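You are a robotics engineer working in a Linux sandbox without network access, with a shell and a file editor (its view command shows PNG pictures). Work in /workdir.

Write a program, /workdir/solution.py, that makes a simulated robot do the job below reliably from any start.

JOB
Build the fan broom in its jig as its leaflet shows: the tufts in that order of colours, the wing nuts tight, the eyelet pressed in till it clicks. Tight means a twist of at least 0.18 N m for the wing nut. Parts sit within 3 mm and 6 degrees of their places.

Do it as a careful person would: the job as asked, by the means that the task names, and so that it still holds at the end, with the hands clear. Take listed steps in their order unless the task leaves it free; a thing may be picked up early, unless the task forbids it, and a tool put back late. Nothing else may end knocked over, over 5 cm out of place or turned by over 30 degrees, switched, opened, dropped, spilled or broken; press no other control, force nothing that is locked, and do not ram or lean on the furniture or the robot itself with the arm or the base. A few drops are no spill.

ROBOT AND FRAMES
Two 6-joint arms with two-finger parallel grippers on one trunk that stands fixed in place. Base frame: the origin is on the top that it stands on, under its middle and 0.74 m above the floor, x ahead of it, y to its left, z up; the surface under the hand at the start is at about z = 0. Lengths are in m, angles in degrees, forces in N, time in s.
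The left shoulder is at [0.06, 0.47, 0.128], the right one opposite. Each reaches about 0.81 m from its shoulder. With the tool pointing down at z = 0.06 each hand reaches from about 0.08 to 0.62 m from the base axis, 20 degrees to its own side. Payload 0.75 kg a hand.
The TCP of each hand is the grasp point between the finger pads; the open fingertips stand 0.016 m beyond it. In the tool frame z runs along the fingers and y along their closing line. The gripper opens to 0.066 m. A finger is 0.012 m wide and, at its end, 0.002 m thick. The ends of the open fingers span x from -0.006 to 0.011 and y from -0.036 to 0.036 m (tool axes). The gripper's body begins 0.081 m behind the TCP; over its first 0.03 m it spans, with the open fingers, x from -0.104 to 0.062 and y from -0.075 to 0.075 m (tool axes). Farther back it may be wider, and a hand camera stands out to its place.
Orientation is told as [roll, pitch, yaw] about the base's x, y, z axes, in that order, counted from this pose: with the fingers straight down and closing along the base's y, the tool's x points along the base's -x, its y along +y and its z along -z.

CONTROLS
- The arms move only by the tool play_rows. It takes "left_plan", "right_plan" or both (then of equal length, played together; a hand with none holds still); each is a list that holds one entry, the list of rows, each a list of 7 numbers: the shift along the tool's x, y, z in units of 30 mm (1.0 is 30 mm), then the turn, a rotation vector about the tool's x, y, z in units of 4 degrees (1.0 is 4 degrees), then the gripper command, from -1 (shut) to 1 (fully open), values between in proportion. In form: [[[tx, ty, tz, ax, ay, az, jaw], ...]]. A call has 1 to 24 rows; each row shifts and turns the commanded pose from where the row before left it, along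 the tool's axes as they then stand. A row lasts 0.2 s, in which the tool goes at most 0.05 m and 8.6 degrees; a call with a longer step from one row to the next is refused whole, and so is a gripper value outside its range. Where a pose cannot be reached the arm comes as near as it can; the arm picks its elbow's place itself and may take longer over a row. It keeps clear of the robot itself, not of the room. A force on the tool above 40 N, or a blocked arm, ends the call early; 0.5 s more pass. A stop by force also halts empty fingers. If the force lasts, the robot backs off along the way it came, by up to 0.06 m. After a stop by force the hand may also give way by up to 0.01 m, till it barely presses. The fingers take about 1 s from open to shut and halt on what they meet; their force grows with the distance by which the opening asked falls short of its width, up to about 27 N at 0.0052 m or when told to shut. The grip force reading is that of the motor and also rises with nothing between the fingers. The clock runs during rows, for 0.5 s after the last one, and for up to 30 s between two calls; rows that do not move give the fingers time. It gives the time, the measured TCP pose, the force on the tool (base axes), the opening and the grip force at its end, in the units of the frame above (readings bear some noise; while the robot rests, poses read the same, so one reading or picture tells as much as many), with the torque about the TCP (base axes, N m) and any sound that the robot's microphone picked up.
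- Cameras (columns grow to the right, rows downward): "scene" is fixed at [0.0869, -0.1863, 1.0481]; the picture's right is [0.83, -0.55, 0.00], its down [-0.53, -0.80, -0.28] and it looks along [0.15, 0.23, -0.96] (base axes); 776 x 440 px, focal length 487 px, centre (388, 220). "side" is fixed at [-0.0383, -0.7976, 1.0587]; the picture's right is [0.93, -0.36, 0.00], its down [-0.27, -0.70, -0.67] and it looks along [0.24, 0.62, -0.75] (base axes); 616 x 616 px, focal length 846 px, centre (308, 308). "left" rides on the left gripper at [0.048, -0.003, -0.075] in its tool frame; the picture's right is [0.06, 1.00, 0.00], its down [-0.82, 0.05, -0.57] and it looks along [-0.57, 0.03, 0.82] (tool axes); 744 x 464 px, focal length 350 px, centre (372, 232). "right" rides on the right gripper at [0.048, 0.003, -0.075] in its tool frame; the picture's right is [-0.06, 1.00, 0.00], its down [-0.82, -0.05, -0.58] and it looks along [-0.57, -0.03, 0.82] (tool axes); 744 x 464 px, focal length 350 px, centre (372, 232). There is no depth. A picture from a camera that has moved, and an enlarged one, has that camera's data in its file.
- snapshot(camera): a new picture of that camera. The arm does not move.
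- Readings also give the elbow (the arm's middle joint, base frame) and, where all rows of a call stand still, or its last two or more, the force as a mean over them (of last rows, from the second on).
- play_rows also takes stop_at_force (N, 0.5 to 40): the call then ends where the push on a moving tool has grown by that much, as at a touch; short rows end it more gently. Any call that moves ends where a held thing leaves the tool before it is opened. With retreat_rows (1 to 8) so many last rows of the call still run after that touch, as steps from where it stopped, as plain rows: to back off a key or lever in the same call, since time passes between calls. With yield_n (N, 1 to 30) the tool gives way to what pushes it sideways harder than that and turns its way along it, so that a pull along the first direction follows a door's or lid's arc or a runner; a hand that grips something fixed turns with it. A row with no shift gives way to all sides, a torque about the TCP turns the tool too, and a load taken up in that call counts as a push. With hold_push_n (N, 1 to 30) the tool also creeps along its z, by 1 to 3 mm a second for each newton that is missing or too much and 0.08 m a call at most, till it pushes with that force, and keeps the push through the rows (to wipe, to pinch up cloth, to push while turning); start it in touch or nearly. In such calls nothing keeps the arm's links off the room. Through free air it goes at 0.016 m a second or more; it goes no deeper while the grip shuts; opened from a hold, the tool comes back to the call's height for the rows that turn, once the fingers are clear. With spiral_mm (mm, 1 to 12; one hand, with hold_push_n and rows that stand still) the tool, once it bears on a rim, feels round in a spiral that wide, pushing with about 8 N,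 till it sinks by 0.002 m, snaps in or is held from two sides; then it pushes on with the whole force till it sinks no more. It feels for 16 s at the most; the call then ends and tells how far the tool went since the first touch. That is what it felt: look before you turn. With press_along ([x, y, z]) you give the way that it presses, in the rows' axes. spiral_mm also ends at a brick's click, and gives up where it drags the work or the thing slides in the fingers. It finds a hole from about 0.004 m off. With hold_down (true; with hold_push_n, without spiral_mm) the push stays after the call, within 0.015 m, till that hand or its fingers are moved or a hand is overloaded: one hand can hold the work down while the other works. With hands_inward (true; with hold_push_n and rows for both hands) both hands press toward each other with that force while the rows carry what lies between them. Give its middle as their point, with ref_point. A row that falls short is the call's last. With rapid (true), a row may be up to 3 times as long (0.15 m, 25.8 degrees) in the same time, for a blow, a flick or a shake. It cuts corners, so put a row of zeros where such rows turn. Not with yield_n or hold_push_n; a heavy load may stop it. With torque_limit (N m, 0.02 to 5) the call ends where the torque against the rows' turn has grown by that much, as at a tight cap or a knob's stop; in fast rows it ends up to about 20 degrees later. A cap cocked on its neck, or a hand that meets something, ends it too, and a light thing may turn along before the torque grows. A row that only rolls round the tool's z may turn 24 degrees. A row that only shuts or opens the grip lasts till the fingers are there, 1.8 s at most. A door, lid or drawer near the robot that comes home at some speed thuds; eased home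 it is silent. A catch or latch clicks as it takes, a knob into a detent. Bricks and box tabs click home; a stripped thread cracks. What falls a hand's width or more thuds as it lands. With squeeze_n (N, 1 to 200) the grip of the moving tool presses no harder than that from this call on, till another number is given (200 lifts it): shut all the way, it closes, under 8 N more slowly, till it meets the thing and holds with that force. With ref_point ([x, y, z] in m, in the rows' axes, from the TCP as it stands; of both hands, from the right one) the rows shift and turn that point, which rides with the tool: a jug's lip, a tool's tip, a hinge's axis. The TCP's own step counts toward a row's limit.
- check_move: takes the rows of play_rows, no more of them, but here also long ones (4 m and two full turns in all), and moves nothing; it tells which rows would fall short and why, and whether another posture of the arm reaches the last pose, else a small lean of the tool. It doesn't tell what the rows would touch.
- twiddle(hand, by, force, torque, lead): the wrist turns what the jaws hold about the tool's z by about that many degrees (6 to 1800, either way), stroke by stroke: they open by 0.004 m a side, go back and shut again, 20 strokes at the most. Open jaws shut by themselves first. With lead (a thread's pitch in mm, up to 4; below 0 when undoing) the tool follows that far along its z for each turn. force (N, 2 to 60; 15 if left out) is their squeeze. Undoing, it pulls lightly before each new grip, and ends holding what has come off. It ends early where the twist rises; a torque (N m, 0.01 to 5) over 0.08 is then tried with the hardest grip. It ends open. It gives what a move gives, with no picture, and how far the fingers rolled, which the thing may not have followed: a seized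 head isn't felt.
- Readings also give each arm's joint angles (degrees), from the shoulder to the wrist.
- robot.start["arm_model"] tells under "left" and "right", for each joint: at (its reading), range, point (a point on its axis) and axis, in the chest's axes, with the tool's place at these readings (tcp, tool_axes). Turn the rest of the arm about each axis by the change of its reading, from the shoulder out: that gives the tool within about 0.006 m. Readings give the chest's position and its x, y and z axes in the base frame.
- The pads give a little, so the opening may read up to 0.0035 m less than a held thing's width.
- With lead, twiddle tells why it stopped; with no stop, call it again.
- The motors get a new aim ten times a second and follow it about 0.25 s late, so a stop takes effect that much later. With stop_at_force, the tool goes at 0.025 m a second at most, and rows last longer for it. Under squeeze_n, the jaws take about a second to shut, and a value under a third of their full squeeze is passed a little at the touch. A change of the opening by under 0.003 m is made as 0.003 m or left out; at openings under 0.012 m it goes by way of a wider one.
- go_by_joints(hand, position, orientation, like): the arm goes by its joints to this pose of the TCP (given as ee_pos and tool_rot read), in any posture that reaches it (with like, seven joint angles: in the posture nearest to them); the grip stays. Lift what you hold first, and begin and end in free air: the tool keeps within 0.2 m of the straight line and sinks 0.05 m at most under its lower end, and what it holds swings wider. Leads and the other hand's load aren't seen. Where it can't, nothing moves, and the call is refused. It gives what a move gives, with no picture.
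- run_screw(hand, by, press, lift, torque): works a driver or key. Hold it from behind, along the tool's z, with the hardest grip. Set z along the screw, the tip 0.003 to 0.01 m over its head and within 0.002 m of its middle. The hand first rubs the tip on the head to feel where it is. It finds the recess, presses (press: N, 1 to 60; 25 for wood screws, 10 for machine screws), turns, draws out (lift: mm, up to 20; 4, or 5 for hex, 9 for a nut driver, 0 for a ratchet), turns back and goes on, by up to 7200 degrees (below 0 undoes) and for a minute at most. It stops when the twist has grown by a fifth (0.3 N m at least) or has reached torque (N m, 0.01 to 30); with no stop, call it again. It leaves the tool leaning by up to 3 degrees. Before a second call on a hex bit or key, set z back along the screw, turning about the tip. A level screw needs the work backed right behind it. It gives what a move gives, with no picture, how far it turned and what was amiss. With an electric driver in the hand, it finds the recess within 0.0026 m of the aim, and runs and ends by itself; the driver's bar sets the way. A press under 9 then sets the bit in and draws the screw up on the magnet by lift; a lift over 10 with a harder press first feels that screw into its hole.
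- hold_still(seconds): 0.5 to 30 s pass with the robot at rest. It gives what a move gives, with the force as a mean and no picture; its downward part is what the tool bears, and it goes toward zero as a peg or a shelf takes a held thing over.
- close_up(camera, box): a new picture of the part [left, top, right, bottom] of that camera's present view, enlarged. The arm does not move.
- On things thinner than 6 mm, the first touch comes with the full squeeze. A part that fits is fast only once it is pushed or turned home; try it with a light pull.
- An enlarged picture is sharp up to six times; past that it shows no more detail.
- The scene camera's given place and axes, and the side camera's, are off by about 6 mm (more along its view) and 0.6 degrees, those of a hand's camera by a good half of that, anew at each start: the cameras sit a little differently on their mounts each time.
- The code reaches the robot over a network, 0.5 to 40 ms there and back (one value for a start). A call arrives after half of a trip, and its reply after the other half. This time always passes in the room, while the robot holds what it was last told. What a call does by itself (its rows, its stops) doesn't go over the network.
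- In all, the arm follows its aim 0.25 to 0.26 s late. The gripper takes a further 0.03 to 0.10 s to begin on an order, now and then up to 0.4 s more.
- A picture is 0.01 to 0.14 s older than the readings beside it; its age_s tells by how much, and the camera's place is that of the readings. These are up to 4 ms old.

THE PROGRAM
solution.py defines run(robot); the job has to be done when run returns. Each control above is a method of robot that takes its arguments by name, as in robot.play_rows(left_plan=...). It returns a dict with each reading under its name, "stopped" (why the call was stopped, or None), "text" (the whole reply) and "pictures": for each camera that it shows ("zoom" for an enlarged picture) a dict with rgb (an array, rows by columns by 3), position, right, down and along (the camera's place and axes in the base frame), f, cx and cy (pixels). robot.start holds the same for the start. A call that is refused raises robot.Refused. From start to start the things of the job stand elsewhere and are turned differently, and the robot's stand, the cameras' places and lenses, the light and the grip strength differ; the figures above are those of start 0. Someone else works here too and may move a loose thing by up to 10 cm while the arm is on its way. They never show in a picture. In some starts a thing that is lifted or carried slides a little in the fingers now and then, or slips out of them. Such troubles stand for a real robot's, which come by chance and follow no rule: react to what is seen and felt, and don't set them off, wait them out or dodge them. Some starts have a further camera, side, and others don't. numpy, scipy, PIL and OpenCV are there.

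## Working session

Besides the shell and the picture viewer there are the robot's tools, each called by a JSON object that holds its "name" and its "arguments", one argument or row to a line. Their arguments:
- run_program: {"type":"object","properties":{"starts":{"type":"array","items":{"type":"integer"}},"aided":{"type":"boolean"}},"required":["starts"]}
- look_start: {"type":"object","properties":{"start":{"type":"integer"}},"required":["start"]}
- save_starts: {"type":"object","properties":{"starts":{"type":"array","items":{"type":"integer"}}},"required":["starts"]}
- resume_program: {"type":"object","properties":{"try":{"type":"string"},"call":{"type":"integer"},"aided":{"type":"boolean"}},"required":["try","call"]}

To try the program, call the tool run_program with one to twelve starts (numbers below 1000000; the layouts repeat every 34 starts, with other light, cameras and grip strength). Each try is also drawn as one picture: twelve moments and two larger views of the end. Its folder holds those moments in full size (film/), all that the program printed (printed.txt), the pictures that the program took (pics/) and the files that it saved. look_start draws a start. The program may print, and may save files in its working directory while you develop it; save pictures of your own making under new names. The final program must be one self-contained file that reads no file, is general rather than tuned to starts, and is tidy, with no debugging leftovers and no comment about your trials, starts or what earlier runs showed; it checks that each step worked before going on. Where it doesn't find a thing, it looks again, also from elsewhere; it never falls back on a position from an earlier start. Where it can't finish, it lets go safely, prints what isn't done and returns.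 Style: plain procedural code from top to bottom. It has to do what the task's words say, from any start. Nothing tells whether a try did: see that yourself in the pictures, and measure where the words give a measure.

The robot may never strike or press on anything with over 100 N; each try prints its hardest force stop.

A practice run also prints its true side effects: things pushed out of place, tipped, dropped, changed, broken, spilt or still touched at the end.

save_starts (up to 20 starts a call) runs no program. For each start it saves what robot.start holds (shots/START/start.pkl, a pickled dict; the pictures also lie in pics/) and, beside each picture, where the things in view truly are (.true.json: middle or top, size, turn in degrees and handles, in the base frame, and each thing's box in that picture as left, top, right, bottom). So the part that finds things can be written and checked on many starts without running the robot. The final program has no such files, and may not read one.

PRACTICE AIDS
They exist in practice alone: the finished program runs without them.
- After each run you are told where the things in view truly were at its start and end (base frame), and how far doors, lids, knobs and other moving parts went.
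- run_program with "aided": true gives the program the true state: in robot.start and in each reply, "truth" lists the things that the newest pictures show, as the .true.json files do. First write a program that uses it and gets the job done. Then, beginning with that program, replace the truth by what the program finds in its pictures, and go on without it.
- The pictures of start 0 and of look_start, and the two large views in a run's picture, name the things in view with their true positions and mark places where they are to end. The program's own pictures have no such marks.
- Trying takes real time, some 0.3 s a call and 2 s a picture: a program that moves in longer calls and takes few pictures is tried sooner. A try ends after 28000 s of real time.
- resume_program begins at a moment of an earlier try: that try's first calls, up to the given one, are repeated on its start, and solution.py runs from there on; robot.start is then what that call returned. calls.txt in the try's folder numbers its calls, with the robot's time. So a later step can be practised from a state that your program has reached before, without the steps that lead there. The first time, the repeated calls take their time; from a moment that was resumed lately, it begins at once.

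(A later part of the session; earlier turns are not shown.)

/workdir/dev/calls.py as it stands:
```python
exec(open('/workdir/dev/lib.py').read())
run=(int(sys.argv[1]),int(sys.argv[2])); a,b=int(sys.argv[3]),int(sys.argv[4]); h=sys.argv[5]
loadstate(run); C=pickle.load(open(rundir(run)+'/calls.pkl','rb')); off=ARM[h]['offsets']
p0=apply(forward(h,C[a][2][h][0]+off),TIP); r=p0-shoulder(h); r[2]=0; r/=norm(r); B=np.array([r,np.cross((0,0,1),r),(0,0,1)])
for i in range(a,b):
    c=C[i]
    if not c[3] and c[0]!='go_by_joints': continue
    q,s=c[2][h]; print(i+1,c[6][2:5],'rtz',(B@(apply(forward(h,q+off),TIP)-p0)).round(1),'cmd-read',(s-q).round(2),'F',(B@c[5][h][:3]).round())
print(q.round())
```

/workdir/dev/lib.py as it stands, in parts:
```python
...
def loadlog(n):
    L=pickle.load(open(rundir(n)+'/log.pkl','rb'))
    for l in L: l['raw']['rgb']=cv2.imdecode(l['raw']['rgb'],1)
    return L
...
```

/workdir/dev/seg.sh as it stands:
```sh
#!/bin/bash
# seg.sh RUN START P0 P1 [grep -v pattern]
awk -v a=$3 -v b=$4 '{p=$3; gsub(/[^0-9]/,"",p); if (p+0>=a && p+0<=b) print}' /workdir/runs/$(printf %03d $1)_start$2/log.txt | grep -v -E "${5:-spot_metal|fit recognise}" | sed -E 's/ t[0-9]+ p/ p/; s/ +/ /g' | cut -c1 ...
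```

```bash
cd /workdir/dev; python3 calls.py 44 32 770 895 right | cut -c1-200
```

```text
771 ['tighten', 'fit_in', 'fit_in'] rtz [0. 0. 0.] cmd-read [ 0.05 -0.75 -0.69  0.12  0.19 -0.24] F [-2. -1. -1.]
772 ['jaws', 'tighten', 'fit_in'] rtz [ 0.8  0.2 -0.1] cmd-read [ 0.06 -0.78 -0.65  0.02  0.38  0.19] F [7. 0. 2.]
773 ['tighten', 'fit_in', 'fit_in'] rtz [ 0.4 -7.2 -0.1] cmd-read [ 0.07 -0.77 -0.67  0.01  0.2  -0.41] F [-0. -0. -1.]
774 ['jaws', 'tighten', 'fit_in'] rtz [ 0.5 -7.7 -0.2] cmd-read [ 0.04 -0.8  -0.65  0.22  0.19 -0.17] F [ 4. -1.  1.]
775 ['tighten', 'fit_in', 'fit_in'] rtz [ 1.1 -0.6 -0. ] cmd-read [ 0.09 -0.86 -0.5   0.12 -0.01  0.88] F [-6. -0.  0.]
776 ['tighten', 'fit_in', 'fit_in'] rtz [ 0.  -0.4 -0. ] cmd-read [ 0.09 -0.86 -0.5   0.12  0.01 -0.42] F [-0. -0. -0.]
777 ['jaws', 'tighten', 'fit_in'] rtz [ 0.6 -0.  -0.1] cmd-read [ 0.09 -0.82 -0.59  0.02  0.25 -0.11] F [ 7. -1.  1.]
778 ['tighten', 'fit_in', 'fit_in'] rtz [-0.2 -7.2 -0.2] cmd-read [ 0.03 -0.8  -0.64  0.12 -0.01 -0.28] F [-3. -0. -1.]
779 ['jaws', 'tighten', 'fit_in'] rtz [ 0.3 -7.  -0.3] cmd-read [ 0.04 -0.85 -0.57  0.03  0.06  0.15] F [ 6. -1.  1.]
780 ['tighten', 'fit_in', 'fit_in'] rtz [-0.7 -0.5 -0.8] cmd-read [ 0.12 -0.86 -0.65  0.03  0.27 35.44] F [7. 0. 4.]
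781 ['roll', 'tighten', 'fit_in'] rtz [-0.6 -0.5 -0.8] cmd-read [ 0.01 -0.92 -0.7  -0.02  0.16  0.31] F [-11.   0.  -3.]
782 ['feels_tight', 'tighten', 'fit_in'] rtz [-1.2  1.1 -0.5] cmd-read [-0.07 -0.93 -0.62 -0.31  0.06 -2.43] F [-9.  1. -3.]
783 ['glide', 'settle', 'feels_tight'] rtz [-1.1  0.5  3.2] cmd-read [-0.32 -1.87 -1.3  -0.24  0.16 -0.57] F [-4.  1. -6.]
784 ['glide', 'settle', 'feels_tight'] rtz [-0.7  0.8  5.1] cmd-read [-0.38 -2.12 -0.86 -0.23 -0.52 -0.96] F [ 4.  1. -4.]
785 ['glide', 'settle', 'feels_tight'] rtz [0.1 0.8 3.9] cmd-read [-0.4  -1.85 -0.66 -0.27 -0.04 -0.94] F [13.  0. -2.]
786 ['feels_tight', 'tighten', 'fit_in'] rtz [-0.   1.3  3.3] cmd-read [-0.52 -1.79 -0.88 -0.05  0.01 38.82] F [ 5. -0.  0.]
787 ['roll', 'feels_tight', 'tighten'] rtz [-0.   1.3  3.2] cmd-read [-0.04 -0.98 -0.6   0.1   0.05  0.25] F [ 1. -0. -1.]
788 ['feels_tight', 'tighten', 'fit_in'] rtz [-1.   1.6  3.4] cmd-read [-0.05 -1.02 -0.49 -0.01 -0.16 -1.85] F [-11.   1.  -4.]
789 ['glide', 'settle', 'feels_tight'] rtz [-0.9  1.6  3.6] cmd-read [-0.47 -1.87 -1.22  0.12  0.01 -0.39] F [-6.  1. -7.]
790 ['glide', 'settle', 'feels_tight'] rtz [-0.   1.5  5.9] cmd-read [-0.49 -1.78 -0.94 -0.01 -0.37 -0.65] F [-11.   1.  -6.]
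791 ['glide', 'settle', 'feels_tight'] rtz [0.  1.6 6. ] cmd-read [-0.54 -1.79 -0.71 -0.   -0.45 -0.75] F [-4.  2. -5.]
792 ['feels_tight', 'tighten', 'fit_in'] rtz [ 3.9 -5.   8. ] cmd-read [ 0.04 -1.58 -0.7   0.37 -0.16  9.48] F [ 1. -1.  0.]
793 ['roll', 'feels_tight', 'tighten'] rtz [ 4.1 -5.5  8. ] cmd-read [ 0.09 -1.03 -0.5  -0.09 -0.    0.5 ] F [ 5. -1. -0.]
794 ['feels_tight', 'tighten', 'fit_in'] rtz [ 3.5 -5.9  8.3] cmd-read [ 0.09 -1.07 -0.36  0.03 -0.11 -0.32] F [-2. -1. -2.]
795 ['glide', 'settle', 'feels_tight'] rtz [ 2.  -1.6  5.6] cmd-read [ 0.17 -1.94 -0.    0.03 -0.25 -0.25] F [17. -1. -0.]
796 ['glide', 'settle', 'feels_tight'] rtz [ 1.1 -2.   3.3] cmd-read [ 0.21 -2.1  -0.53 -0.27  0.24  0.1 ] F [ 5. -1. -4.]
797 ['glide', 'settle', 'feels_tight'] rtz [ 1.4 -2.3  6.9] cmd-read [ 0.17 -2.16 -0.8  -0.07  0.05  0.14] F [ 4.  0. -4.]
798 ['feels_tight', 'tighten', 'fit_in'] rtz [ 3.1 -4.   9.7] cmd-read [ 0.19 -1.93 -0.68  0.26 -0.01 32.52] F [ 6. -0.  2.]
799 ['roll', 'feels_tight', 'tighten'] rtz [ 3.9 -6.2 10. ] cmd-read [ 0.19 -0.94 -0.63  0.11  0.29  0.37] F [3. 0. 1.]
800 ['tighten', 'fit_in', 'fit_in'] rtz [ 2.3 -5.4  9.4] cmd-read [ 0.2  -0.89 -0.83 -0.07  0.42  0.11] F [-4. -0. -2.]
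801 ['jaws', 'tighten', 'fit_in'] rtz [ 2.3 -5.1  9.4] cmd-read [ 0.16 -0.88 -0.85 -0.07  0.43  0.57] F [4. 1. 1.]
802 ['jaws', 'back_off', 'tighten'] rtz [ 2.3 -5.1  9.4] cmd-read [ 0.16 -0.88 -0.85 -0.07  0.43  0.57] F [4. 0. 0.]
803 ['glide', 'back_off', 'tighten'] rtz [ 1.4 -5.5 48.7] cmd-read [ 0.13 -2.03 -1.37 -0.09  0.6   0.48] F [ 3. -1. -6.]
804 ['jaws', 'back_off', 'tighten'] rtz [ 1.1 -5.6 51.4] cmd-read [ 0.15 -2.04 -0.83 -0.09 -0.03  0.49] F [ 1. -0. -4.]
807 ['glide', 'travel', 'look_from'] rtz [-45.   92.7  80.8] cmd-read [ 0.17 -1.73 -0.83  0.02  0.22  0.42] F [16.  3.  1.]
810 ['glide', 'travel', 'look_from'] rtz [-23.2  63.3  82.7] cmd-read [-0.03 -0.04 -1.67  0.07  0.5   0.42] F [-13.  -1.  -4.]
813 ['usable', 'plan', 'bring'] rtz [-23.2  63.3  82.7] cmd-read [-0.03 -0.04 -1.67  0.07  0.5   0.42] F [0. 0. 0.]
814 ['usable', 'plan', 'bring'] rtz [-23.2  63.3  82.7] cmd-read [-0.03 -0.04 -1.67  0.07  0.5   0.42] F [0. 0. 0.]
815 ['usable', 'plan', 'bring'] rtz [-23.2  63.3  82.7] cmd-read [-0.03 -0.04 -1.67  0.07  0.5   0.42] F [0. 0. 0.]
816 ['usable', 'plan', 'bring'] rtz [-23.2  63.3  82.7] cmd-read [-0.03 -0.04 -1.67  0.07  0.5   0.42] F [0. 0. 0.]
817 ['onward_cost', 'plan', 'bring'] rtz [-23.2  63.3  82.7] cmd-read [-0.03 -0.04 -1.67  0.07  0.5   0.42] F [0. 0. 0.]
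818 ['onward_cost', 'plan', 'bring'] rtz [-23.2  63.3  82.7] cmd-read [-0.03 -0.04 -1.67  0.07  0.5   0.42] F [0. 0. 0.]
819 ['glide', 'travel', 'pick'] rtz [-312.3   58.9   -3.5] cmd-read [ 0.45  0.14 -0.56  0.39  0.09  0.87] F [1. 1. 2.]
821 ['usable', 'plan', 'bring'] rtz [-312.3   58.9   -3.5] cmd-read [ 0.45  0.14 -0.56  0.39  0.09  0.87] F [0. 0. 0.]
822 ['usable', 'plan', 'bring'] rtz [-312.3   58.9   -3.5] cmd-read [ 0.45  0.14 -0.56  0.39  0.09  0.87] F [0. 0. 0.]
823 ['usable', 'plan', 'bring'] rtz [-312.3   58.9   -3.5] cmd-read [ 0.45  0.14 -0.56  0.39  0.09  0.87] F [0. 0. 0.]
824 ['usable', 'plan', 'bring'] rtz [-312.3   58.9   -3.5] cmd-read [ 0.45  0.14 -0.56  0.39  0.09  0.87] F [0. 0. 0.]
825 ['usable', 'plan', 'bring'] rtz [-312.3   58.9   -3.5] cmd-read [ 0.45  0.14 -0.56  0.39  0.09  0.87] F [0. 0. 0.]
826 ['usable', 'plan', 'bring'] rtz [-312.3   58.9   -3.5] cmd-read [ 0.45  0.14 -0.56  0.39  0.09  0.87] F [0. 0. 0.]
827 ['plan', 'bring', 'fit_in'] rtz [-312.3   58.9   -3.5] cmd-read [ 0.45  0.14 -0.56  0.39  0.09  0.87] F [0. 0. 0.]
828 ['onward_cost', 'plan', 'bring'] rtz [-312.3   58.9   -3.5] cmd-read [ 0.45  0.14 -0.56  0.39  0.09  0.87] F [0. 0. 0.]
829 ['onward_cost', 'plan', 'bring'] rtz [-312.3   58.9   -3.5] cmd-read [ 0.45  0.14 -0.56  0.39  0.09  0.87] F [0. 0. 0.]
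830 ['glide', 'travel', 'pick'] rtz [-311.8   59.3   -2.7] cmd-read [ 0.39  0.26 -0.72  0.38  0.33  1.02] F [ 0. -0.  3.]
832 ['glide', 'slide', 'go'] rtz [-325.6   54.7  -22.6] cmd-read [ 0.16  0.35 -0.72  0.31  0.23  0.94] F [2. 0. 4.]
834 ['jaws', 'close_on', 'pick'] rtz [-325.1   54.1  -23.5] cmd-read [ 0.29  0.34 -0.82  0.36  0.54  0.86] F [2. 1. 2.]
835 ['glide', 'slide', 'close_on'] rtz [-333.1   49.4  -36.5] cmd-read [ 0.24  0.05 -0.5   0.44  0.28  0.89] F [1. 1. 4.]
836 ['glide', 'settle', 'close_on'] rtz [-334.8   48.7  -39. ] cmd-read [ 0.47  0.08 -0.55  0.48  0.3   1.03] F [ 1. -0.  4.]
837 ['glide', 'settle', 'close_on'] rtz [-335.    48.7  -39.2] cmd-read [ 0.47  0.21 -1.23  0.54  0.66  0.83] F [-3. -0.  2.]
838 ['glide', 'settle', 'close_on'] rtz [-335.1   48.8  -39.8] cmd-read [ 0.53  0.26 -1.3   0.54  0.74  0.69] F [-4. -2.  2.]
839 ['glide', 'relax', 'close_on'] rtz [-334.2   46.7  -40. ] cmd-read [ 0.25 -0.82 -0.73  0.36  0.34  0.44] F [ 5.  3. -3.]
840 ['jaws', 'close_on', 'pick'] rtz [-334.2   46.2  -39.9] cmd-read [ 0.28 -0.72 -0.82  0.47  0.43  0.44] F [5. 1. 0.]
841 ['glide', 'slide', 'pick'] rtz [-333.    43.4  -18.9] cmd-read [ 0.33 -1.07 -1.22  0.51  0.63  0.21] F [-0. -0. -6.]
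843 ['glide', 'travel', 'put_down'] rtz [-256.7 -388.9   53.2] cmd-read [  0.01   7.46   5.26  23.71  -4.99 -25.95] F [-1. -1.  4.]
844 ['glide', 'travel', 'put_down'] rtz [-256.8 -388.3  -15.2] cmd-read [ 0.03 -1.06  1.3   2.01 -0.87 -1.3 ] F [-0. -1.  3.]
846 ['glide', 'slide', 'put_down'] rtz [-257.8 -389.   -27.3] cmd-read [ 0.29 -1.14  1.23  1.72 -0.78 -1.17] F [-1. -1.  3.]
847 ['glide', 'slide', 'put_down'] rtz [-257.9 -389.6  -27.6] cmd-read [ 0.15 -1.91  1.08  1.8  -0.3  -1.5 ] F [ 2. -6. -3.]
848 ['jaws', 'back_off', 'put_down'] rtz [-257.9 -389.6  -27.5] cmd-read [ 0.11 -1.87  0.97  1.28 -0.2  -1.18] F [ 3. -5. -2.]
849 ['glide', 'back_off', 'put_down'] rtz [-284.  -378.3    4.7] cmd-read [-0.08 -2.31  0.92  0.38 -0.11  0.33] F [ 4. -7. -4.]
850 ['jaws', 'back_off', 'put_down'] rtz [-284.  -377.5    4.5] cmd-read [-0.06 -2.31  0.94  0.82 -0.31  0.11] F [ 4. -5. -5.]
852 ['glide', 'travel', 'pick'] rtz [-261.7 -390.7    4.2] cmd-read [ 0.17 -1.22  1.55 -0.08 -1.01  0.73] F [ 1. -1.  4.]
854 ['glide', 'slide', 'go'] rtz [-260.7 -391.8  -22.3] cmd-read [ 0.26 -1.27  1.36 -0.12 -0.64  1.14] F [ 1. -1.  3.]
855 ['glide', 'settle', 'go'] rtz [-261.7 -390.7  -24.4] cmd-read [ 0.3  -2.65  0.9  -0.2  -0.32  0.71] F [  6. -10.  -2.]
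856 ['glide', 'settle', 'go'] rtz [-261.9 -390.3  -24.2] cmd-read [ 0.27 -2.81  0.85 -0.21 -0.41  0.77] F [ 1. -2. -5.]
857 ['glide', 'settle', 'go'] rtz [-262.2 -390.   -23.5] cmd-read [ 0.33 -3.    1.06 -0.21 -0.67  0.8 ] F [ 2. -4. -4.]
858 ['glide', 'settle', 'go'] rtz [-261.9 -389.9  -22.6] cmd-read [ 0.31 -3.05  1.07 -0.21 -0.61  0.73] F [ 4. -4. -6.]
859 ['glide', 'settle', 'go'] rtz [-260.9 -391.2  -18.6] cmd-read [ 0.23 -2.8   1.21 -0.16 -0.49  0.72] F [ 7. -9. -2.]
860 ['glide', 'settle', 'go'] rtz [-261.4 -389.8  -20.6] cmd-read [ 0.25 -1.93  0.86 -0.21 -0.13  0.62] F [ 4. -8. -0.]
861 ['glide', 'settle', 'go'] rtz [-262.3 -388.7  -20.5] cmd-read [ 0.22 -2.18  0.52 -0.26 -0.28  0.62] F [-2.  3. -4.]
862 ['glide', 'settle', 'go'] rtz [-261.9 -389.4  -20. ] cmd-read [ 0.11 -2.39  0.73  0.12 -0.54  0.33] F [ 1. -4. -2.]
864 ['jaws', 'close_on', 'pick'] rtz [-261.6 -389.5  -19.7] cmd-read [ 0.07 -2.31  0.66  0.17 -0.42  0.38] F [ 2. -3. -4.]
865 ['glide', 'slide', 'close_on'] rtz [-259.8 -391.1  -40. ] cmd-read [ 0.06 -0.98  1.06  0.02 -0.31  0.61] F [-0. -1.  4.]
866 ['glide', 'settle', 'close_on'] rtz [-260.  -390.6  -40.1] cmd-read [ 0.13 -2.14  1.25 -0.08 -0.87  0.85] F [-2.  2. -2.]
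867 ['glide', 'settle', 'close_on'] rtz [-259.6 -391.2  -40.7] cmd-read [ 0.13 -2.37  1.26 -0.16 -0.54  0.93] F [ 6. -8. -1.]
868 ['glide', 'settle', 'close_on'] rtz [-260.2 -390.5  -41.4] cmd-read [ 0.14 -2.54  1.14 -0.11 -0.45  0.98] F [ 6. -9. -3.]
869 ['glide', 'relax', 'close_on'] rtz [-257.2 -394.7  -36.9] cmd-read [-0.   -1.25  0.84  0.   -0.7   0.28] F [-6.  9.  1.]
870 ['jaws', 'back_off', 'pick'] rtz [-257.1 -394.8  -36.9] cmd-read [-0.01 -1.28  0.9   0.   -0.73  0.28] F [-4.  6.  2.]
871 ['glide', 'back_off', 'pick'] rtz [-255.  -397.8    4.7] cmd-read [ 0.06 -3.1   0.81 -0.04 -0.61  0.34] F [ 1. -1. -5.]
872 ['jaws', 'back_off', 'pick'] rtz [-254.7 -398.2    7. ] cmd-read [ 0.04 -2.79  0.75  0.   -0.5   0.61] F [ 4. -7. -3.]
873 ['glide', 'travel', 'pick'] rtz [-261.4 -390.7    0.7] cmd-read [ 0.28 -2.81  1.16 -0.08 -0.61  0.52] F [  7. -11.  -1.]
875 ['glide', 'slide', 'go'] rtz [-259.7 -392.8  -22.7] cmd-read [ 0.29 -1.19  1.14 -0.14 -0.48  0.87] F [ 0. -0.  4.]
876 ['glide', 'settle', 'go'] rtz [-259.9 -392.   -24.6] cmd-read [ 0.28 -2.53  0.64 -0.23  0.05  0.89] F [  7. -10.  -2.]
877 ['glide', 'settle', 'go'] rtz [-261.3 -391.3  -24.5] cmd-read [ 0.22 -2.71  0.62  0.16  0.09  0.69] F [ 3. -6. -4.]
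878 ['glide', 'settle', 'go'] rtz [-260.6 -391.   -23.3] cmd-read [ 0.11 -2.8   0.75  0.41 -0.38  0.57] F [ 5. -8. -4.]
879 ['glide', 'settle', 'go'] rtz [-259.8 -390.9  -20.9] cmd-read [-0.06 -2.72  0.84  0.27 -0.37  0.4 ] F [ 7. -9. -4.]
880 ['glide', 'settle', 'go'] rtz [-259.6 -391.1  -21.4] cmd-read [-0.06 -2.02  0.72  0.03  0.    0.56] F [ 6. -6. -0.]
881 ['glide', 'settle', 'go'] rtz [-260.7 -390.   -21.5] cmd-read [ 0.19 -2.32  0.56 -0.22 -0.2   0.68] F [-1.  3. -3.]
882 ['glide', 'settle', 'go'] rtz [-260.1 -390.3  -20.9] cmd-read [ 0.16 -2.03  0.54 -0.19 -0.44  0.64] F [-1.  1. -1.]
883 ['glide', 'settle', 'go'] rtz [-260.1 -390.4  -20.8] cmd-read [ 0.16 -2.25  0.68 -0.18 -0.47  0.64] F [ 1. -0. -3.]
885 ['jaws', 'close_on', 'pick'] rtz [-260.  -391.1  -20.9] cmd-read [ 0.18 -2.27  0.7  -0.14 -0.33  0.65] F [ 3. -4. -1.]
886 ['glide', 'slide', 'close_on'] rtz [-258.5 -392.9  -40.7] cmd-read [ 0.25 -1.18  1.16 -0.27 -0.36  0.76] F [ 0. -1.  3.]
887 ['glide', 'settle', 'close_on'] rtz [-259.  -393.9  -41.3] cmd-read [ 0.2  -2.4   1.36  0.11 -0.65  0.67] F [ 5. -7. -1.]
888 ['glide', 'settle', 'close_on'] rtz [-258.7 -393.3  -41.2] cmd-read [ 0.19 -2.51  1.31  0.26 -0.55  0.72] F [ 5. -6. -2.]
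889 ['glide', 'settle', 'close_on'] rtz [-258.7 -393.3  -41.2] cmd-read [ 0.19 -2.72  1.41  0.26 -0.55  0.72] F [ 5. -6. -2.]
890 ['glide', 'relax', 'close_on'] rtz [-255.9 -396.5  -38.5] cmd-read [-0.05 -1.23  0.41  0.01 -0.29  0.34] F [-6.  8.  0.]
891 ['jaws', 'close_on', 'pick'] rtz [-255.5 -397.   -38.4] cmd-read [ 0.05 -1.34  0.65 -0.24 -0.42  0.54] F [-3.  5.  1.]
892 ['glide', 'slide', 'pick'] rtz [-253.2 -400.9  -22.1] cmd-read [ 0.02 -3.19  0.95  0.08 -0.7   0.24] F [ 1. -2. -5.]
894 ['glide', 'travel', 'look_past'] rtz [-31.6  66.8  34.1] cmd-read [ 0.08  0.25 -1.34 -0.18  0.6   0.92] F [1. 1. 3.]
[56. 35. 64.  0. 82. -0.]
```

```bash
cd /workdir; cat dev/calls.py; cat > /tmp/a1.py <<'EOF'
import pickle,numpy as np,glob
np.set_printoptions(precision=2,suppress=True,linewidth=200)
for st in (32,2,8,11):
    C=pickle.load(open(f'/workdir/runs/044_start{st}/calls.pkl','rb'))
    for hand in ('right',):
        seg=[];tag='start';n0=0
        def flush():
            if len(seg)>25:
                a=np.array(seg); mid=(np.percentile(a,10,0)+np.percentile(a,90,0))/2
                print(st,hand,n0,len(seg),tag,mid)
        last=None
        for n,c in enumerate(C):
            if c[0]=='go_by_joints' and (last is None or not np.allclose(c[2][hand][1],last)):
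                flush(); seg=[]; tag=c[6][:3]; n0=n
            elif c[0]=='play_rows' and hand in c[3] and not c[4]:
                d=c[2][hand][1]-c[2][hand][0]
                if abs(d).max()<4: seg.append(d)
            last=c[2][hand][1]
        flush()
EOF
python3 /tmp/a1.py; grep -h -m3 check_move runs/044_start32/calls.txt | cut -c1-300
```

```text
exec(open('/workdir/dev/lib.py').read())
run=(int(sys.argv[1]),int(sys.argv[2])); a,b=int(sys.argv[3]),int(sys.argv[4]); h=sys.argv[5]
loadstate(run); C=pickle.load(open(rundir(run)+'/calls.pkl','rb')); off=ARM[h]['offsets']
p0=apply(forward(h,C[a][2][h][0]+off),TIP); r=p0-shoulder(h); r[2]=0; r/=norm(r); B=np.array([r,np.cross((0,0,1),r),(0,0,1)])
for i in range(a,b):
    c=C[i]
    if not c[3] and c[0]!='go_by_joints': continue
    q,s=c[2][h]; print(i+1,c[6][2:5],'rtz',(B@(apply(forward(h,q+off),TIP)-p0)).round(1),'cmd-read',(s-q).round(2),'F',(B@c[5][h][:3]).round())
print(q.round())
32 right 31 40 ['resync', 'travel', 'park'] [-0.08 -0.91 -0.33  0.   -0.04  0.05]
32 right 497 129 ['resync', 'travel', 'look_past'] [-0.01 -0.98 -0.37  0.16 -0.08 -0.2 ]
32 right 690 79 ['resync', 'travel', 'look_past'] [ 0.03 -0.61 -0.51  0.02  0.04  0.13]
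32 right 798 229 ['resync', 'play_rows', 'roll'] [ 0.26 -1.27  0.04 -0.12 -0.1   0.81]
2 right 644 26 ['resync', 'travel', 'pick'] [ 0.11 -1.09 -0.22 -0.12 -0.22  0.14]
2 right 692 27 ['resync', 'travel', 'pick'] [-0.02 -1.01 -0.62  0.04 -0.01 -0.02]
2 right 755 29 ['resync', 'travel', 'pick'] [ 0.09 -0.64 -0.33 -0.03 -0.09  0.17]
2 right 833 106 ['resync', 'travel', 'tighten'] [ 0.07 -1.35 -0.39  0.03 -0.08  0.05]
2 right 993 37 ['resync', 'travel', 'put_down'] [ 0.08 -0.51 -0.32  0.12 -0.19 -0.03]
2 right 1063 71 ['resync', 'travel', 'tighten'] [ 0.12 -1.45 -0.48  0.03 -0.    0.13]
2 right 1211 95 ['resync', 'travel', 'park'] [ 0.09 -1.24 -0.04  0.07 -0.23 -0.08]
2 right 1380 37 ['resync', 'travel', 'pick'] [-0.11 -0.94 -0.3   0.03 -0.15 -0.18]
8 right 563 33 ['resync', 'travel', 'look_past'] [-0.03 -1.   -0.28  0.06 -0.02 -0.05]
8 right 623 153 ['resync', 'travel', 'look_past'] [-0.06 -0.89 -0.32  0.03 -0.13 -0.07]
8 right 867 67 ['resync', 'travel', 'tighten'] [ 0.03 -1.41 -0.42  0.07 -0.03  0.14]
8 right 956 186 ['resync', 'travel', 'look_from'] [ 0.05 -0.9  -0.43  0.07 -0.02 -0.16]
8 right 1298 116 ['resync', 'play_rows', 'roll'] [ 0.02 -0.59 -0.29 -0.01 -0.03 -0.06]
8 right 1526 46 ['resync', 'play_rows', 'roll'] [-0.07 -0.78 -0.4   0.06 -0.06 -0.09]
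11 right 30 44 ['resync', 'travel', 'park'] [ 0.01 -1.15 -0.11  0.01 -0.11  0.  ]
11 right 457 85 ['resync', 'travel', 'look_past'] [-0.05 -1.1  -0.37 -0.01 -0.05 -0.06]
11 right 586 45 ['resync', 'play_rows', 'play'] [ 0.02 -0.93 -0.31  0.04 -0.13  0.08]
11 right 654 80 ['resync', 'travel', 'look_past'] [ 0.18 -1.14 -0.33  0.04 -0.02  0.04]
11 right 757 100 ['resync', 'play_rows', 'roll'] [ 0.1  -0.69 -0.24  0.04 -0.1   0.14]
11 right 902 119 ['resync', 'play_rows', 'roll'] [ 0.   -0.53 -0.38  0.04  0.04 -0.07]
11 right 1095 41 ['resync', 'play_rows', 'roll'] [ 0.   -0.71 -0.43 -0.03  0.07  0.07]
119 166.4 s check_move
120 166.4 s check_move
121 166.4 s check_move
```

```bash
cd /workdir; python3 dev/sum.py 44 21; grep -n "check_tufts" runs/044_start21/log.txt | cut -c1-200; python3 dev/moves.py 44 | cut -c1-220 | head -60; sed -n 1,60p dev/sum.py
```

```text
== 21 S Gl@22 BL@27+ YL@36+ YL@45+ RL@54+ RL@63+ GL@72+ GR@81+ cR@94+ wR@108+ wR@122+ wR@136ux~~x{washer sits askew in fingers} wR@150? wR@151+ nr(18)@165 nR@170+T{MOVED}s!{green tuft was not found}s!{green tuft was not found}s!{green tuft was not found}s!{green tuft was not found}{capped} real 1678 s
212:[596 t358 p94] check_tufts [-0.2, -0.7, -0.2, -0.7, 0.3, -0.7, inf, -0.2] 
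246:[651 t405 p108] check_tufts [-0.7, -0.7, -0.2, -0.7, -0.2, -0.7, inf, -0.7] 
276:[696 t450 p122] check_tufts [-0.7, -0.7, -0.2, -0.7, -0.2, -0.2, inf, -0.7] 
305:[738 t484 p136] check_tufts [-1.2, -0.7, -0.7, -0.7, -0.7, -0.2, inf, -0.7] 
386:[841 t580 p165] check_tufts [-1.2, -0.7, -0.2, -1.2, -0.2, -0.7, inf, -0.7] 
451:[1019 t832 p196] check_tufts [0.8, 0.8, 1.3, -0.7, 1.8, -0.2, inf, 6.8, 6.8, inf, inf, inf] MOVED cpu 6.2
1 p24 ['take_close', 'close_look', 'find_again', 'pick'] blue bound tuft [355. 409.   7.] -90.0 0 nearest earlier [389. 374.   7.] (-90.0, 0) tip [397. 337.  50.]
1 p177 ['look_at_seat', 'look_at_nut', 'tighten', 'fit_in'] wing nut [418.  36.  55.] -86.0 0 nearest earlier [418.  37.  71.] (-44.0, 171) tip [420.  38.  97.]
2 p86 ['take_close', 'close_look', 'pick', 'bring'] green bound tuft [162.  54.   7.] 73.0 0 nearest earlier [165. -12.   7.] (71.0, 0) tip [180.  26.  23.]
2 p183 ['look_at_seat', 'look_at_nut', 'tighten', 'fit_in'] wing nut [469. -14.  55.] 178.0 0 nearest earlier [468. -15.  71.] (-135.0, 177) tip [464. -20.  99.]
2 p213 ['look_at_seat', 'look_at_nut', 'tighten', 'fit_in'] wing nut [386.  -7.  55.] -154.0 0 nearest earlier [386.  -5.  72.] (-120.0, 207) tip [389.  -6.  92.]
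2 p238 ['look_at_seat', 'look_at_nut', 'tighten', 'fit_in'] wing nut [304. -14.  55.] -22.0 0 nearest earlier [304. -13.  71.] (14.0, 232) tip [304. -11.  98.]
5 p65 ['scan', 'search', 'bring', 'fit_in'] red bound tuft [295.  21.  32.] -1.0 15 nearest earlier [312.  78.  36.] (-66.0, 59) tip [269. 110. 157.]
8 p185 ['look_at_seat', 'look_at_nut', 'tighten', 'fit_in'] wing nut [419. -64.  55.] -179.0 0 nearest earlier [418. -65.  67.] (-135.0, 179) tip [425. -58.  94.]
8 p208 ['look_at_seat', 'look_at_nut', 'tighten', 'fit_in'] wing nut [336. -55.  55.] -26.0 0 nearest earlier [336. -55.  71.] (-120.0, 202) tip [348. -53. 111.]
8 p235 ['look_at_seat', 'look_at_nut', 'tighten', 'fit_in'] wing nut [252. -65.  55.] 81.0 0 nearest earlier [253. -60.  70.] (120.0, 229) tip [260. -60. 100.]
11 p173 ['look_at_seat', 'look_at_nut', 'tighten', 'fit_in'] wing nut [419. -64.  55.] 161.0 0 nearest earlier [417. -66.  68.] (-150.0, 167) tip [416. -62.  93.]
11 p191 ['look_at_seat', 'look_at_nut', 'tighten', 'fit_in'] wing nut [336. -56.  55.] 160.0 0 nearest earlier [336. -57.  70.] (-165.0, 185) tip [336. -53.  97.]
11 p214 ['look_at_seat', 'look_at_nut', 'tighten', 'fit_in'] wing nut [253. -64.  55.] 76.0 0 nearest earlier [253. -62.  70.] (120.0, 208) tip [254. -61. 101.]
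14 p174 ['look_at_seat', 'look_at_nut', 'tighten', 'fit_in'] wing nut [419. -16.  55.] -11.0 0 nearest earlier [418. -15.  69.] (45.0, 168) tip [411. -17.  96.]
14 p184 ['take_close', 'close_look', 'look_in_hand', 'look_in_hand'] green bound tuft [420.  46.  42.] -123.0 4 nearest earlier [443.  58.  37.] (-126.0, 88) tip [396. -25.  66.]
14 p184 ['take_close', 'close_look', 'look_in_hand', 'look_in_hand'] red bound tuft [390.  65.  40.] -113.0 4 nearest earlier [409.  73.  27.] (-114.0, 71) tip [396. -25.  66.]
14 p184 ['take_close', 'close_look', 'look_in_hand', 'look_in_hand'] yellow bound tuft [352.  74.  37.] -101.0 4 nearest earlier [374.  89.  36.] (-102.0, 52) tip [396. -25.  66.]
14 p184 ['take_close', 'close_look', 'look_in_hand', 'look_in_hand'] blue bound tuft [314.  76.  34.] -88.0 4 nearest earlier [334.  92.  37.] (-90.0, 34) tip [396. -25.  66.]
14 p184 ['take_close', 'close_look', 'look_in_hand', 'look_in_hand'] yellow bound tuft [278.  71.  32.] -76.0 4 nearest earlier [299.  83.  27.] (-78.0, 44) tip [396. -25.  66.]
14 p184 ['take_close', 'close_look', 'look_in_hand', 'look_in_hand'] red bound tuft [243.  60.  30.] -65.0 4 nearest earlier [261.  78.  31.] (-66.0, 61) tip [396. -25.  66.]
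14 p184 ['take_close', 'close_look', 'look_in_hand', 'look_in_hand'] green bound tuft [213.  42.  29.] -55.0 4 nearest earlier [231.  54.  27.] (-54.0, 80) tip [396. -25.  66.]
14 p184 ['take_close', 'close_look', 'look_in_hand', 'look_in_hand'] clamp bar [317. -15.  49.] -88.0 4 nearest earlier [335.  -5.  39.] (-90.0, 103) tip [396. -25.  66.]
14 p184 ['take_close', 'close_look', 'look_in_hand', 'look_in_hand'] washer [234. -29.  51.] -139.0 4 nearest earlier [253. -15.  44.] (-142.0, 145) tip [396. -25.  66.]
14 p184 ['take_close', 'close_look', 'look_in_hand', 'look_in_hand'] washer [316. -18.  55.] 22.0 4 nearest earlier [335.  -7.  62.] (20.0, 129) tip [396. -25.  66.]
14 p184 ['take_close', 'close_look', 'look_in_hand', 'look_in_hand'] broom stock [319. -87.  47.] -89.0 4 nearest earlier [335. -75.  33.] (-90.0, 4) tip [396. -25.  66.]
14 p187 ['take_close', 'close_look', 'look_in_hand', 'look_in_hand'] green bound tuft [417.  60.  35.] -109.0 3 nearest earlier [420.  46.  42.] (-123.0, 184) tip [412. -14.  60.]
14 p187 ['take_close', 'close_look', 'look_in_hand', 'look_in_hand'] blue bound tuft [307.  64.  33.] -74.0 3 nearest earlier [314.  76.  34.] (-88.0, 184) tip [412. -14.  60.]
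14 p187 ['take_close', 'close_look', 'look_in_hand', 'look_in_hand'] yellow bound tuft [273.  49.  33.] -62.0 3 nearest earlier [278.  71.  32.] (-76.0, 184) tip [412. -14.  60.]
14 p187 ['take_close', 'close_look', 'look_in_hand', 'look_in_hand'] red bound tuft [241.  30.  33.] -50.0 3 nearest earlier [243.  60.  30.] (-65.0, 184) tip [412. -14.  60.]
14 p187 ['take_close', 'close_look', 'look_in_hand', 'look_in_hand'] green bound tuft [217.   6.  34.] -41.0 3 nearest earlier [213.  42.  29.] (-55.0, 184) tip [412. -14.  60.]
14 p187 ['take_close', 'close_look', 'look_in_hand', 'look_in_hand'] clamp bar [332. -25.  49.] -74.0 3 nearest earlier [317. -15.  49.] (-88.0, 184) tip [412. -14.  60.]
14 p187 ['take_close', 'close_look', 'look_in_hand', 'look_in_hand'] washer [256. -57.  54.] -125.0 3 nearest earlier [234. -29.  51.] (-139.0, 184) tip [412. -14.  60.]
14 p187 ['take_close', 'close_look', 'look_in_hand', 'look_in_hand'] washer [333. -27.  55.] 36.0 3 nearest earlier [316. -18.  55.] (22.0, 184) tip [412. -14.  60.]
14 p187 ['take_close', 'close_look', 'look_in_hand', 'look_in_hand'] broom stock [352. -93.  47.] -75.0 3 nearest earlier [335. -75.  33.] (-90.0, 4) tip [412. -14.  60.]
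14 p188 ['take_close', 'close_look', 'look_in_hand', 'look_in_hand'] red bound tuft [382.  71.  33.] -98.0 3 nearest earlier [390.  65.  40.] (-113.0, 184) tip [412. -13.  59.]
14 p189 ['take_close', 'close_look', 'look_in_hand', 'look_in_hand'] green bound tuft [389.  42.  46.] -98.0 3 nearest earlier [420.  46.  42.] (-123.0, 184) tip [397. -33.  67.]
14 p189 ['take_close', 'close_look', 'look_in_hand', 'look_in_hand'] red bound tuft [353.  47.  45.] -88.0 3 nearest earlier [382.  71.  33.] (-98.0, 188) tip [397. -33.  67.]
14 p189 ['take_close', 'close_look', 'look_in_hand', 'look_in_hand'] yellow bound tuft [316.  39.  43.] -75.0 3 nearest earlier [273.  49.  33.] (-62.0, 187) tip [397. -33.  67.]
14 p189 ['take_close', 'close_look', 'look_in_hand', 'look_in_hand'] blue bound tuft [280.  25.  41.] -63.0 3 nearest earlier [307.  64.  33.] (-74.0, 187) tip [397. -33.  67.]
14 p189 ['take_close', 'close_look', 'look_in_hand', 'look_in_hand'] yellow bound tuft [249.   5.  39.] -51.0 3 nearest earlier [273.  49.  33.] (-62.0, 187) tip [397. -33.  67.]
14 p189 ['take_close', 'close_look', 'look_in_hand', 'look_in_hand'] red bound tuft [222. -20.  37.] -39.0 3 nearest earlier [241.  30.  33.] (-50.0, 187) tip [397. -33.  67.]
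14 p189 ['take_close', 'close_look', 'look_in_hand', 'look_in_hand'] green bound tuft [202. -49.  35.] -30.0 3 nearest earlier [217.   6.  34.] (-41.0, 187) tip [397. -33.  67.]
14 p189 ['take_close', 'close_look', 'look_in_hand', 'look_in_hand'] clamp bar [322. -58.  52.] -63.0 3 nearest earlier [332. -25.  49.] (-74.0, 187) tip [397. -33.  67.]
14 p189 ['take_close', 'close_look', 'look_in_hand', 'look_in_hand'] washer [ 252. -104.   53.] -114.0 3 nearest earlier [256. -57.  54.] (-125.0, 187) tip [397. -33.  67.]
14 p189 ['take_close', 'close_look', 'look_in_hand', 'look_in_hand'] washer [323. -60.  57.] 46.0 3 nearest earlier [333. -27.  55.] (36.0, 187) tip [397. -33.  67.]
14 p189 ['take_close', 'close_look', 'look_in_hand', 'look_in_hand'] broom stock [ 354. -121.   46.] -64.0 3 nearest earlier [352. -93.  47.] (-75.0, 187) tip [397. -33.  67.]
14 p192 ['take_close', 'close_look', 'look_in_hand', 'look_in_hand'] red bound tuft [375.  63.  39.] -92.0 1 nearest earlier [382.  71.  33.] (-98.0, 188) tip [414. -18.  63.]
14 p192 ['take_close', 'close_look', 'look_in_hand', 'look_in_hand'] yellow bound tuft [337.  58.  39.] -79.0 1 nearest earlier [352.  74.  37.] (-101.0, 184) tip [414. -18.  63.]
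14 p192 ['take_close', 'close_look', 'look_in_hand', 'look_in_hand'] blue bound tuft [301.  47.  38.] -67.0 1 nearest earlier [307.  64.  33.] (-74.0, 187) tip [414. -18.  63.]
14 p192 ['take_close', 'close_look', 'look_in_hand', 'look_in_hand'] yellow bound tuft [268.  28.  38.] -55.0 1 nearest earlier [273.  49.  33.] (-62.0, 187) tip [414. -18.  63.]
14 p192 ['take_close', 'close_look', 'look_in_hand', 'look_in_hand'] red bound tuft [239.   6.  38.] -43.0 1 nearest earlier [241.  30.  33.] (-50.0, 187) tip [414. -18.  63.]
14 p192 ['take_close', 'close_look', 'look_in_hand', 'look_in_hand'] green bound tuft [218. -22.  38.] -33.0 1 nearest earlier [217.   6.  34.] (-41.0, 187) tip [414. -18.  63.]
14 p192 ['take_close', 'close_look', 'look_in_hand', 'look_in_hand'] clamp bar [337. -38.  51.] -67.0 1 nearest earlier [332. -25.  49.] (-74.0, 187) tip [414. -18.  63.]
14 p192 ['take_close', 'close_look', 'look_in_hand', 'look_in_hand'] washer [265. -80.  56.] -118.0 1 nearest earlier [256. -57.  54.] (-125.0, 187) tip [414. -18.  63.]
14 p192 ['take_close', 'close_look', 'look_in_hand', 'look_in_hand'] washer [338. -41.  56.] 43.0 1 nearest earlier [333. -27.  55.] (36.0, 187) tip [414. -18.  63.]
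14 p192 ['take_close', 'close_look', 'look_in_hand', 'look_in_hand'] broom stock [ 364. -104.   47.] -68.0 1 nearest earlier [352. -93.  47.] (-75.0, 187) tip [414. -18.  63.]
14 p194 ['take_close', 'close_look', 'look_in_hand', 'look_in_hand'] red bound tuft [224.  -7.  36.] -43.0 2 nearest earlier [222. -20.  37.] (-39.0, 189) tip [398. -30.  66.]
14 p194 ['take_close', 'close_look', 'look_in_hand', 'look_in_hand'] green bound tuft [203. -34.  35.] -33.0 2 nearest earlier [202. -49.  35.] (-30.0, 189) tip [398. -30.  66.]
21 p150 ['take_close', 'close_look', 'find_again', 'pick'] washer [ 494. -513.    1.] -172.0 0 nearest earlier [ 510. -315.   13.] (-90.0, 0) tip [ 490. -517.   56.]
21 p182 ['look_at_seat', 'look_at_nut', 'tighten', 'fit_in'] wing nut [469. -64.  55.] -180.0 0 nearest earlier [467. -65.  69.] (-135.0, 176) tip [461. -68.  94.]
import sys,re,glob
# compact story of a run: sum.py RUN [STARTS...]  (env FROM=kind)
run=int(sys.argv[1]); starts=sys.argv[2:] or sorted((re.search(r'start(\d+)',d).group(1) for d in glob.glob('/workdir/runs/%03d_*'%run)),key=int)
for s in starts:
    out=[]; cur=None
    for l in open('/workdir/runs/%03d_start%s/log.txt'%(run,s)):
        m=re.match(r'\[(\d+) t(\d+) p(\d+)\] (.*)',l)
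        if not m: continue
        n,t,p,x=m.groups()
        if x.startswith('plan ====='):
            k=re.match(r'plan ===== (.*?) \(.*\) (left|right) (seat|rest)',x); c=re.search(r'cost (\d+)',x).group(1)
            nm=k.group(1); nm=nm[0].upper() if 'tuft' in nm else nm[0]
            out.append(' %s%s%s@%s'%(nm+'w'*(' w10/' in x),k.group(2)[0] if k.group(3)=='rest' else k.group(2)[0].upper(),'(%s)'%c if int(c)>12 else '',p)); last=''
        elif 'TROUBLE' in x:
            r=x.split('TROUBLE')[1].strip()[:46].replace('the ','')
            if not out or out[-1]!='{%s}'%r: out.append('{%s}'%r)
        elif x.startswith('check_seat'): out.append('+' if 'True' in x[:16] else '-')
        elif x.startswith('try_seat False'): out.append('x')
        elif x.startswith('check_tufts'): out.append('{MOVED}' if 'MOVED' in x else '')
        elif x.startswith('SHORT'): out.append('#')
        elif 'UNSEEN' in x: out.append('u')
        elif 'SLID' in x: out.append('~')
        elif x.startswith('pick False'): out.append('?')
        elif x.startswith('tighten'): out.append('T' if 'True' in x else 't!')
        elif x.startswith('press_home'): out.append('P' if 'True' in x else 'p!')
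        elif x.startswith('search'): out.append('S' if 'True' in x[:12] else 's!')
        elif x.startswith('heard'): out.append('<%s>'%x[7:12])
        elif x.startswith('STOP') and 'torque' not in x and 'held thing' not in x: out.append('[%s]'%x.split(':')[1][:25])
        elif x.startswith('real'): out.append(' '+x.split(',')[0])
    print('==',s,''.join(out)[:int(__import__('os').environ.get('MAX',900))])
```

```bash
cd /workdir; dev/seg.sh 44 21 165 197 'sink' | cut -c1-200; dev/py <<'EOF'
L=loadlog((44,21))
last={}
for i,e in enumerate(L):
    if i<90: continue
    for t in e['truth'] or []:
        if 'green' in t['name'] or 'stock' in t['name']:
            c=np.round(np.array(t['centre'])*1000).astype(int).tolist(); k=(t['name'],c[0]>385)
            v=(c,t['yaw'],t['tilt'])
            if last.get(k)!=v: print(i+1,e['stack'][1:4],k,v); last[k]=v
EOF
```

```text
[841 p165] check_tufts [-1.2, -0.7, -0.2, -1.2, -0.2, -0.7, inf, -0.7] 
[841 p165] plan ===== nut ([468, -326, 7], 72, 90) right rest [ 530. -516.] w36/50 lean 29,50 cost 18 cpu 4.8
[844 p166] recognise nut 1.67 [ 468. -326. 7.] cpu 3.2
[844 p166] find_again ([467, -326, 7], 72, 90) cpu 3.3
[848 p167] fit pick nut 0.95 232 [ 0.2 -0.6 2.7 -0.1 -0. -0.1]
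[857 p168] held ['pick'] [0. 0.2 0.1] 0.92/1 [('err', [-1, -1, 3], 'tilt 90/90')]
[857 p168] pick True width 34.6 cpu 3.6
[859 p169] held ['put_down'] [-0.1 0.2 -0.2] 0.92/1 [('err', [-2, -3, 2], 'tilt 10/10')]
[865 p170] recognise nut 1.54 [ 532. -515. 13.]
[865 p170] find_again ([531, -516, 10], 140, 0)
[865 p170] plan ===== nut ([531, -516, 10], 140, 0) right seat w14/28 lean 10,10 cost 2
[867 p171] recognise nut 1.37 [ 531. -516. 10.]
[867 p171] find_again ([530, -514, 10], -39, 0)
[869 p172] fit pick nut 0.89 179 [-0.1 -0.5 1.6 0.1 0.1 0. ]
[878 p173] held ['pick'] [-0.2 -0.7 -0.2] 0.83/1 [('err', [-4, -2, 2], 'tilt 0/1')]
[878 p173] pick True width 13.0
[881 p174] held ['look_past'] [-0. 0. -0.] 0.87/1 [('err', [1, -2, 2], 'tilt 0/0')]
[882 p175] look_at_seat ['0.93', '0.91', '0.91'] [ 0.2 -1.2 1.3] [ 0.6 0.4 0.1 -0.4 0.6 -0.3]
[883 p176] find_mark [0. 0.]
[887 p176] lower [-0.5 0. -2.2] [-0.1 1. -0.1]
[888 p177] held ['try_seat'] [ 0. -0. 0.] 0.92/1 [('err', [1, -2, 1], 'tilt 1/1')]
[893 p177] lower [ 0.6 -0.2 0.7] [-0.1 0.6 -0.2]
[894 p178] held ['try_seat'] [ 1.1 -0.8 -0.8] 0.88/1 [('err', [1, -2, 2], 'tilt 0/0')]
[894 p178] try_seat True (-0.2, 0)
[898 p179] look_at_seat ['0.92', '0.91', '0.92'] [ 0. 0.1 -0.1] [ 0.4 -0. 0.1 -0.4 0.8 -0.3]
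[899 p180] fit find_in_seat nut 0.90 193 [-0.5 -0.3 0.8 -0. -0.2 1.3]
[899 p180] check_seat True [-0.8 -0.2 0.8 -0.2 -0.1 1.3] [([467, -65, 61], -134.0, 0, [0.051, 0.071])]
[902 p181] look_at_seat ['0.94', '0.94', '0.94'] [ 0.4 -0.6 1. ] [ 0.4 -0.2 0.1 -0.3 0.8 -0.4]
[903 p182] look_at_nut foot 52.1 yaw 46 [([467, -65, 61], -134.0, 0, [0.051, 0.071])]
[915 p182] roll 112 {'torque_limit': 0.1} at 109.6 w 22.2 [5.7, 6.2, -0.2]
[920 p182] roll 200 {'torque_limit': 0.1} at 109.5 w 22.2 [0.8, 0.1, -1.3]
[925 p182] roll 200 {'torque_limit': 0.1} at 109.5 w 22.3 [5.2, 4.8, 0.4]
[930 p182] roll 200 {'torque_limit': 0.1} at 109.4 w 22.1 [-7.9, -8.9, -2.1]
[935 p182] roll 200 {'torque_limit': 0.1} at 109.2 w 22.4 [7.7, 7.5, 3.7]
[940 p182] roll 200 {'torque_limit': 0.1} at 109.7 w 22.1 [6.3, 5.9, 1.8]
[945 p182] roll 200 {'torque_limit': 0.1} at 109.2 w 22.4 [6.7, 6.3, 3.6]
[950 p182] roll 200 {'torque_limit': 0.1} at 109.6 w 22.2 [-8.8, -9.8, -2.7]
[955 p182] roll 200 {'torque_limit': 0.1} at 109.0 w 22.4 [0.5, -0.9, 0.6]
[960 p182] roll 200 {'torque_limit': 0.1} at 109.3 w 22.4 [6.0, 6.3, 2.4]
[965 p182] roll 200 {'torque_limit': 0.1} at 109.1 w 22.4 [1.2, 0.1, 0.0]
[970 p182] roll 200 {'torque_limit': 0.1} at 109.5 w 22.4 [-0.9, -2.4, -0.2]
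[975 p182] STOP stopped in row 19 (right hand): the torque grew by the amount asked; the commanded pose is now the measured on ['play_rows', 'roll', 'tighten']
[976 p182] roll 200 {'torque_limit': 0.1} at 67.1 w 22.2 [-0.1, 0.6, 1.0]
[979 p182] STOP stopped in row 18 (right hand): the torque grew by the amount asked; the commanded pose is now the measured on ['play_rows', 'roll', 'feels_tight']
[980 p182] roll 50 {'torque_limit': 0.27} at 86.2 w 22.4 [3.7, 2.8, 1.2]
[985 p182] STOP stopped in row 10 (right hand): the torque grew by the amount asked; the commanded pose is now the measured on ['play_rows', 'roll', 'feels_tight']
[986 p182] STOP stopped (right hand): the held thing left the tool; the commanded pose is now the measured one ['resync', 'play_rows', 'roll']
[986 p182] roll 50 {'torque_limit': 0.27} at 88.4 w 21.8 [3.8, 3.8, 0.9]
[986 p182] feels_tight True
[992 p183] look_at_seat ['0.82', '0.81', '0.81'] [ 1.3 -0.1 1.2] [-0.1 -1.2 0.6 -0.4 0.9 -0.3]
[993 p184] look_at_nut foot 45.6 yaw 0 [([469, -64, 55], -180.0, 0, [0.045, 0.065])]
[993 p184] tighten True cpu 4.1
[996 p185] look_at_seat ['0.81', '0.80', '0.87'] [2.1 0.7 0.6] [-0.3 -1.1 0.5 -0.2 1. -0.3]
[1000 p187] look_at_seat ['0.83', '0.81', '0.83'] [1.7 1.9 0.2] [-0.4 -1.7 0.3 -0.3 0.9 -0.1]
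[1004 p189] look_at_seat ['0.89', '0.89', '0.90'] [1.9 1.1 0.6] [-0.3 -1.4 0.6 0.2 0.8 0.1]
[1010 p191] look_at_seat ['0.80', '0.80', '0.81'] [1.6 1.6 0.1] [-0.2 -1.3 0.7 0.2 0.8 0.2]
[1014 p193] look_at_seat ['0.76', '0.76', '0.76'] [0.7 1.3 0.2] [-0.4 -1.1 0.6 -0. 0.9 0.2]
[1018 p195] look_at_seat ['0.81', '0.81', '0.81'] [2. 1.3 0.4] [-0.4 -1.4 0.7 0. 0.9 0.2]
[1019 p196] check_tufts [0.8, 0.8, 1.3, -0.7, 1.8, -0.2, inf, 6.8, 6.8, inf, inf, inf] MOVED cpu 6.2
[1022 p197] scan left missing ['tuft']
91 ['look_at_seat', 'check_tufts', 'build'] ('green bound tuft', True) ([489, 4, 27], -126.0, 0)
91 ['look_at_seat', 'check_tufts', 'build'] ('green bound tuft', False) ([281, 4, 27], -56.0, 0)
91 ['look_at_seat', 'check_tufts', 'build'] ('broom stock', False) ([384, -125, 33], -90.0, 0)
103 ['look_at_seat', 'check_seat', 'insert'] ('green bound tuft', False) ([281, 4, 27], -55.0, 0)
103 ['look_at_seat', 'check_seat', 'insert'] ('broom stock', False) ([385, -125, 33], -90.0, 0)
145 ['take_close', 'close_look', 'look_in_hand'] ('green bound tuft', False) ([281, 5, 27], -55.0, 0)
178 ['take_close', 'close_look', 'look_in_hand'] ('green bound tuft', True) ([491, 7, 27], -126.0, 0)
178 ['take_close', 'close_look', 'look_in_hand'] ('green bound tuft', False) ([282, 4, 27], -55.0, 0)
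183 ['look_at_seat', 'look_at_nut', 'tighten'] ('green bound tuft', True) ([494, 11, 27], -125.0, 1)
183 ['look_at_seat', 'look_at_nut', 'tighten'] ('green bound tuft', False) ([282, 6, 27], -55.0, 0)
183 ['look_at_seat', 'look_at_nut', 'tighten'] ('broom stock', False) ([385, -124, 33], -91.0, 0)
```

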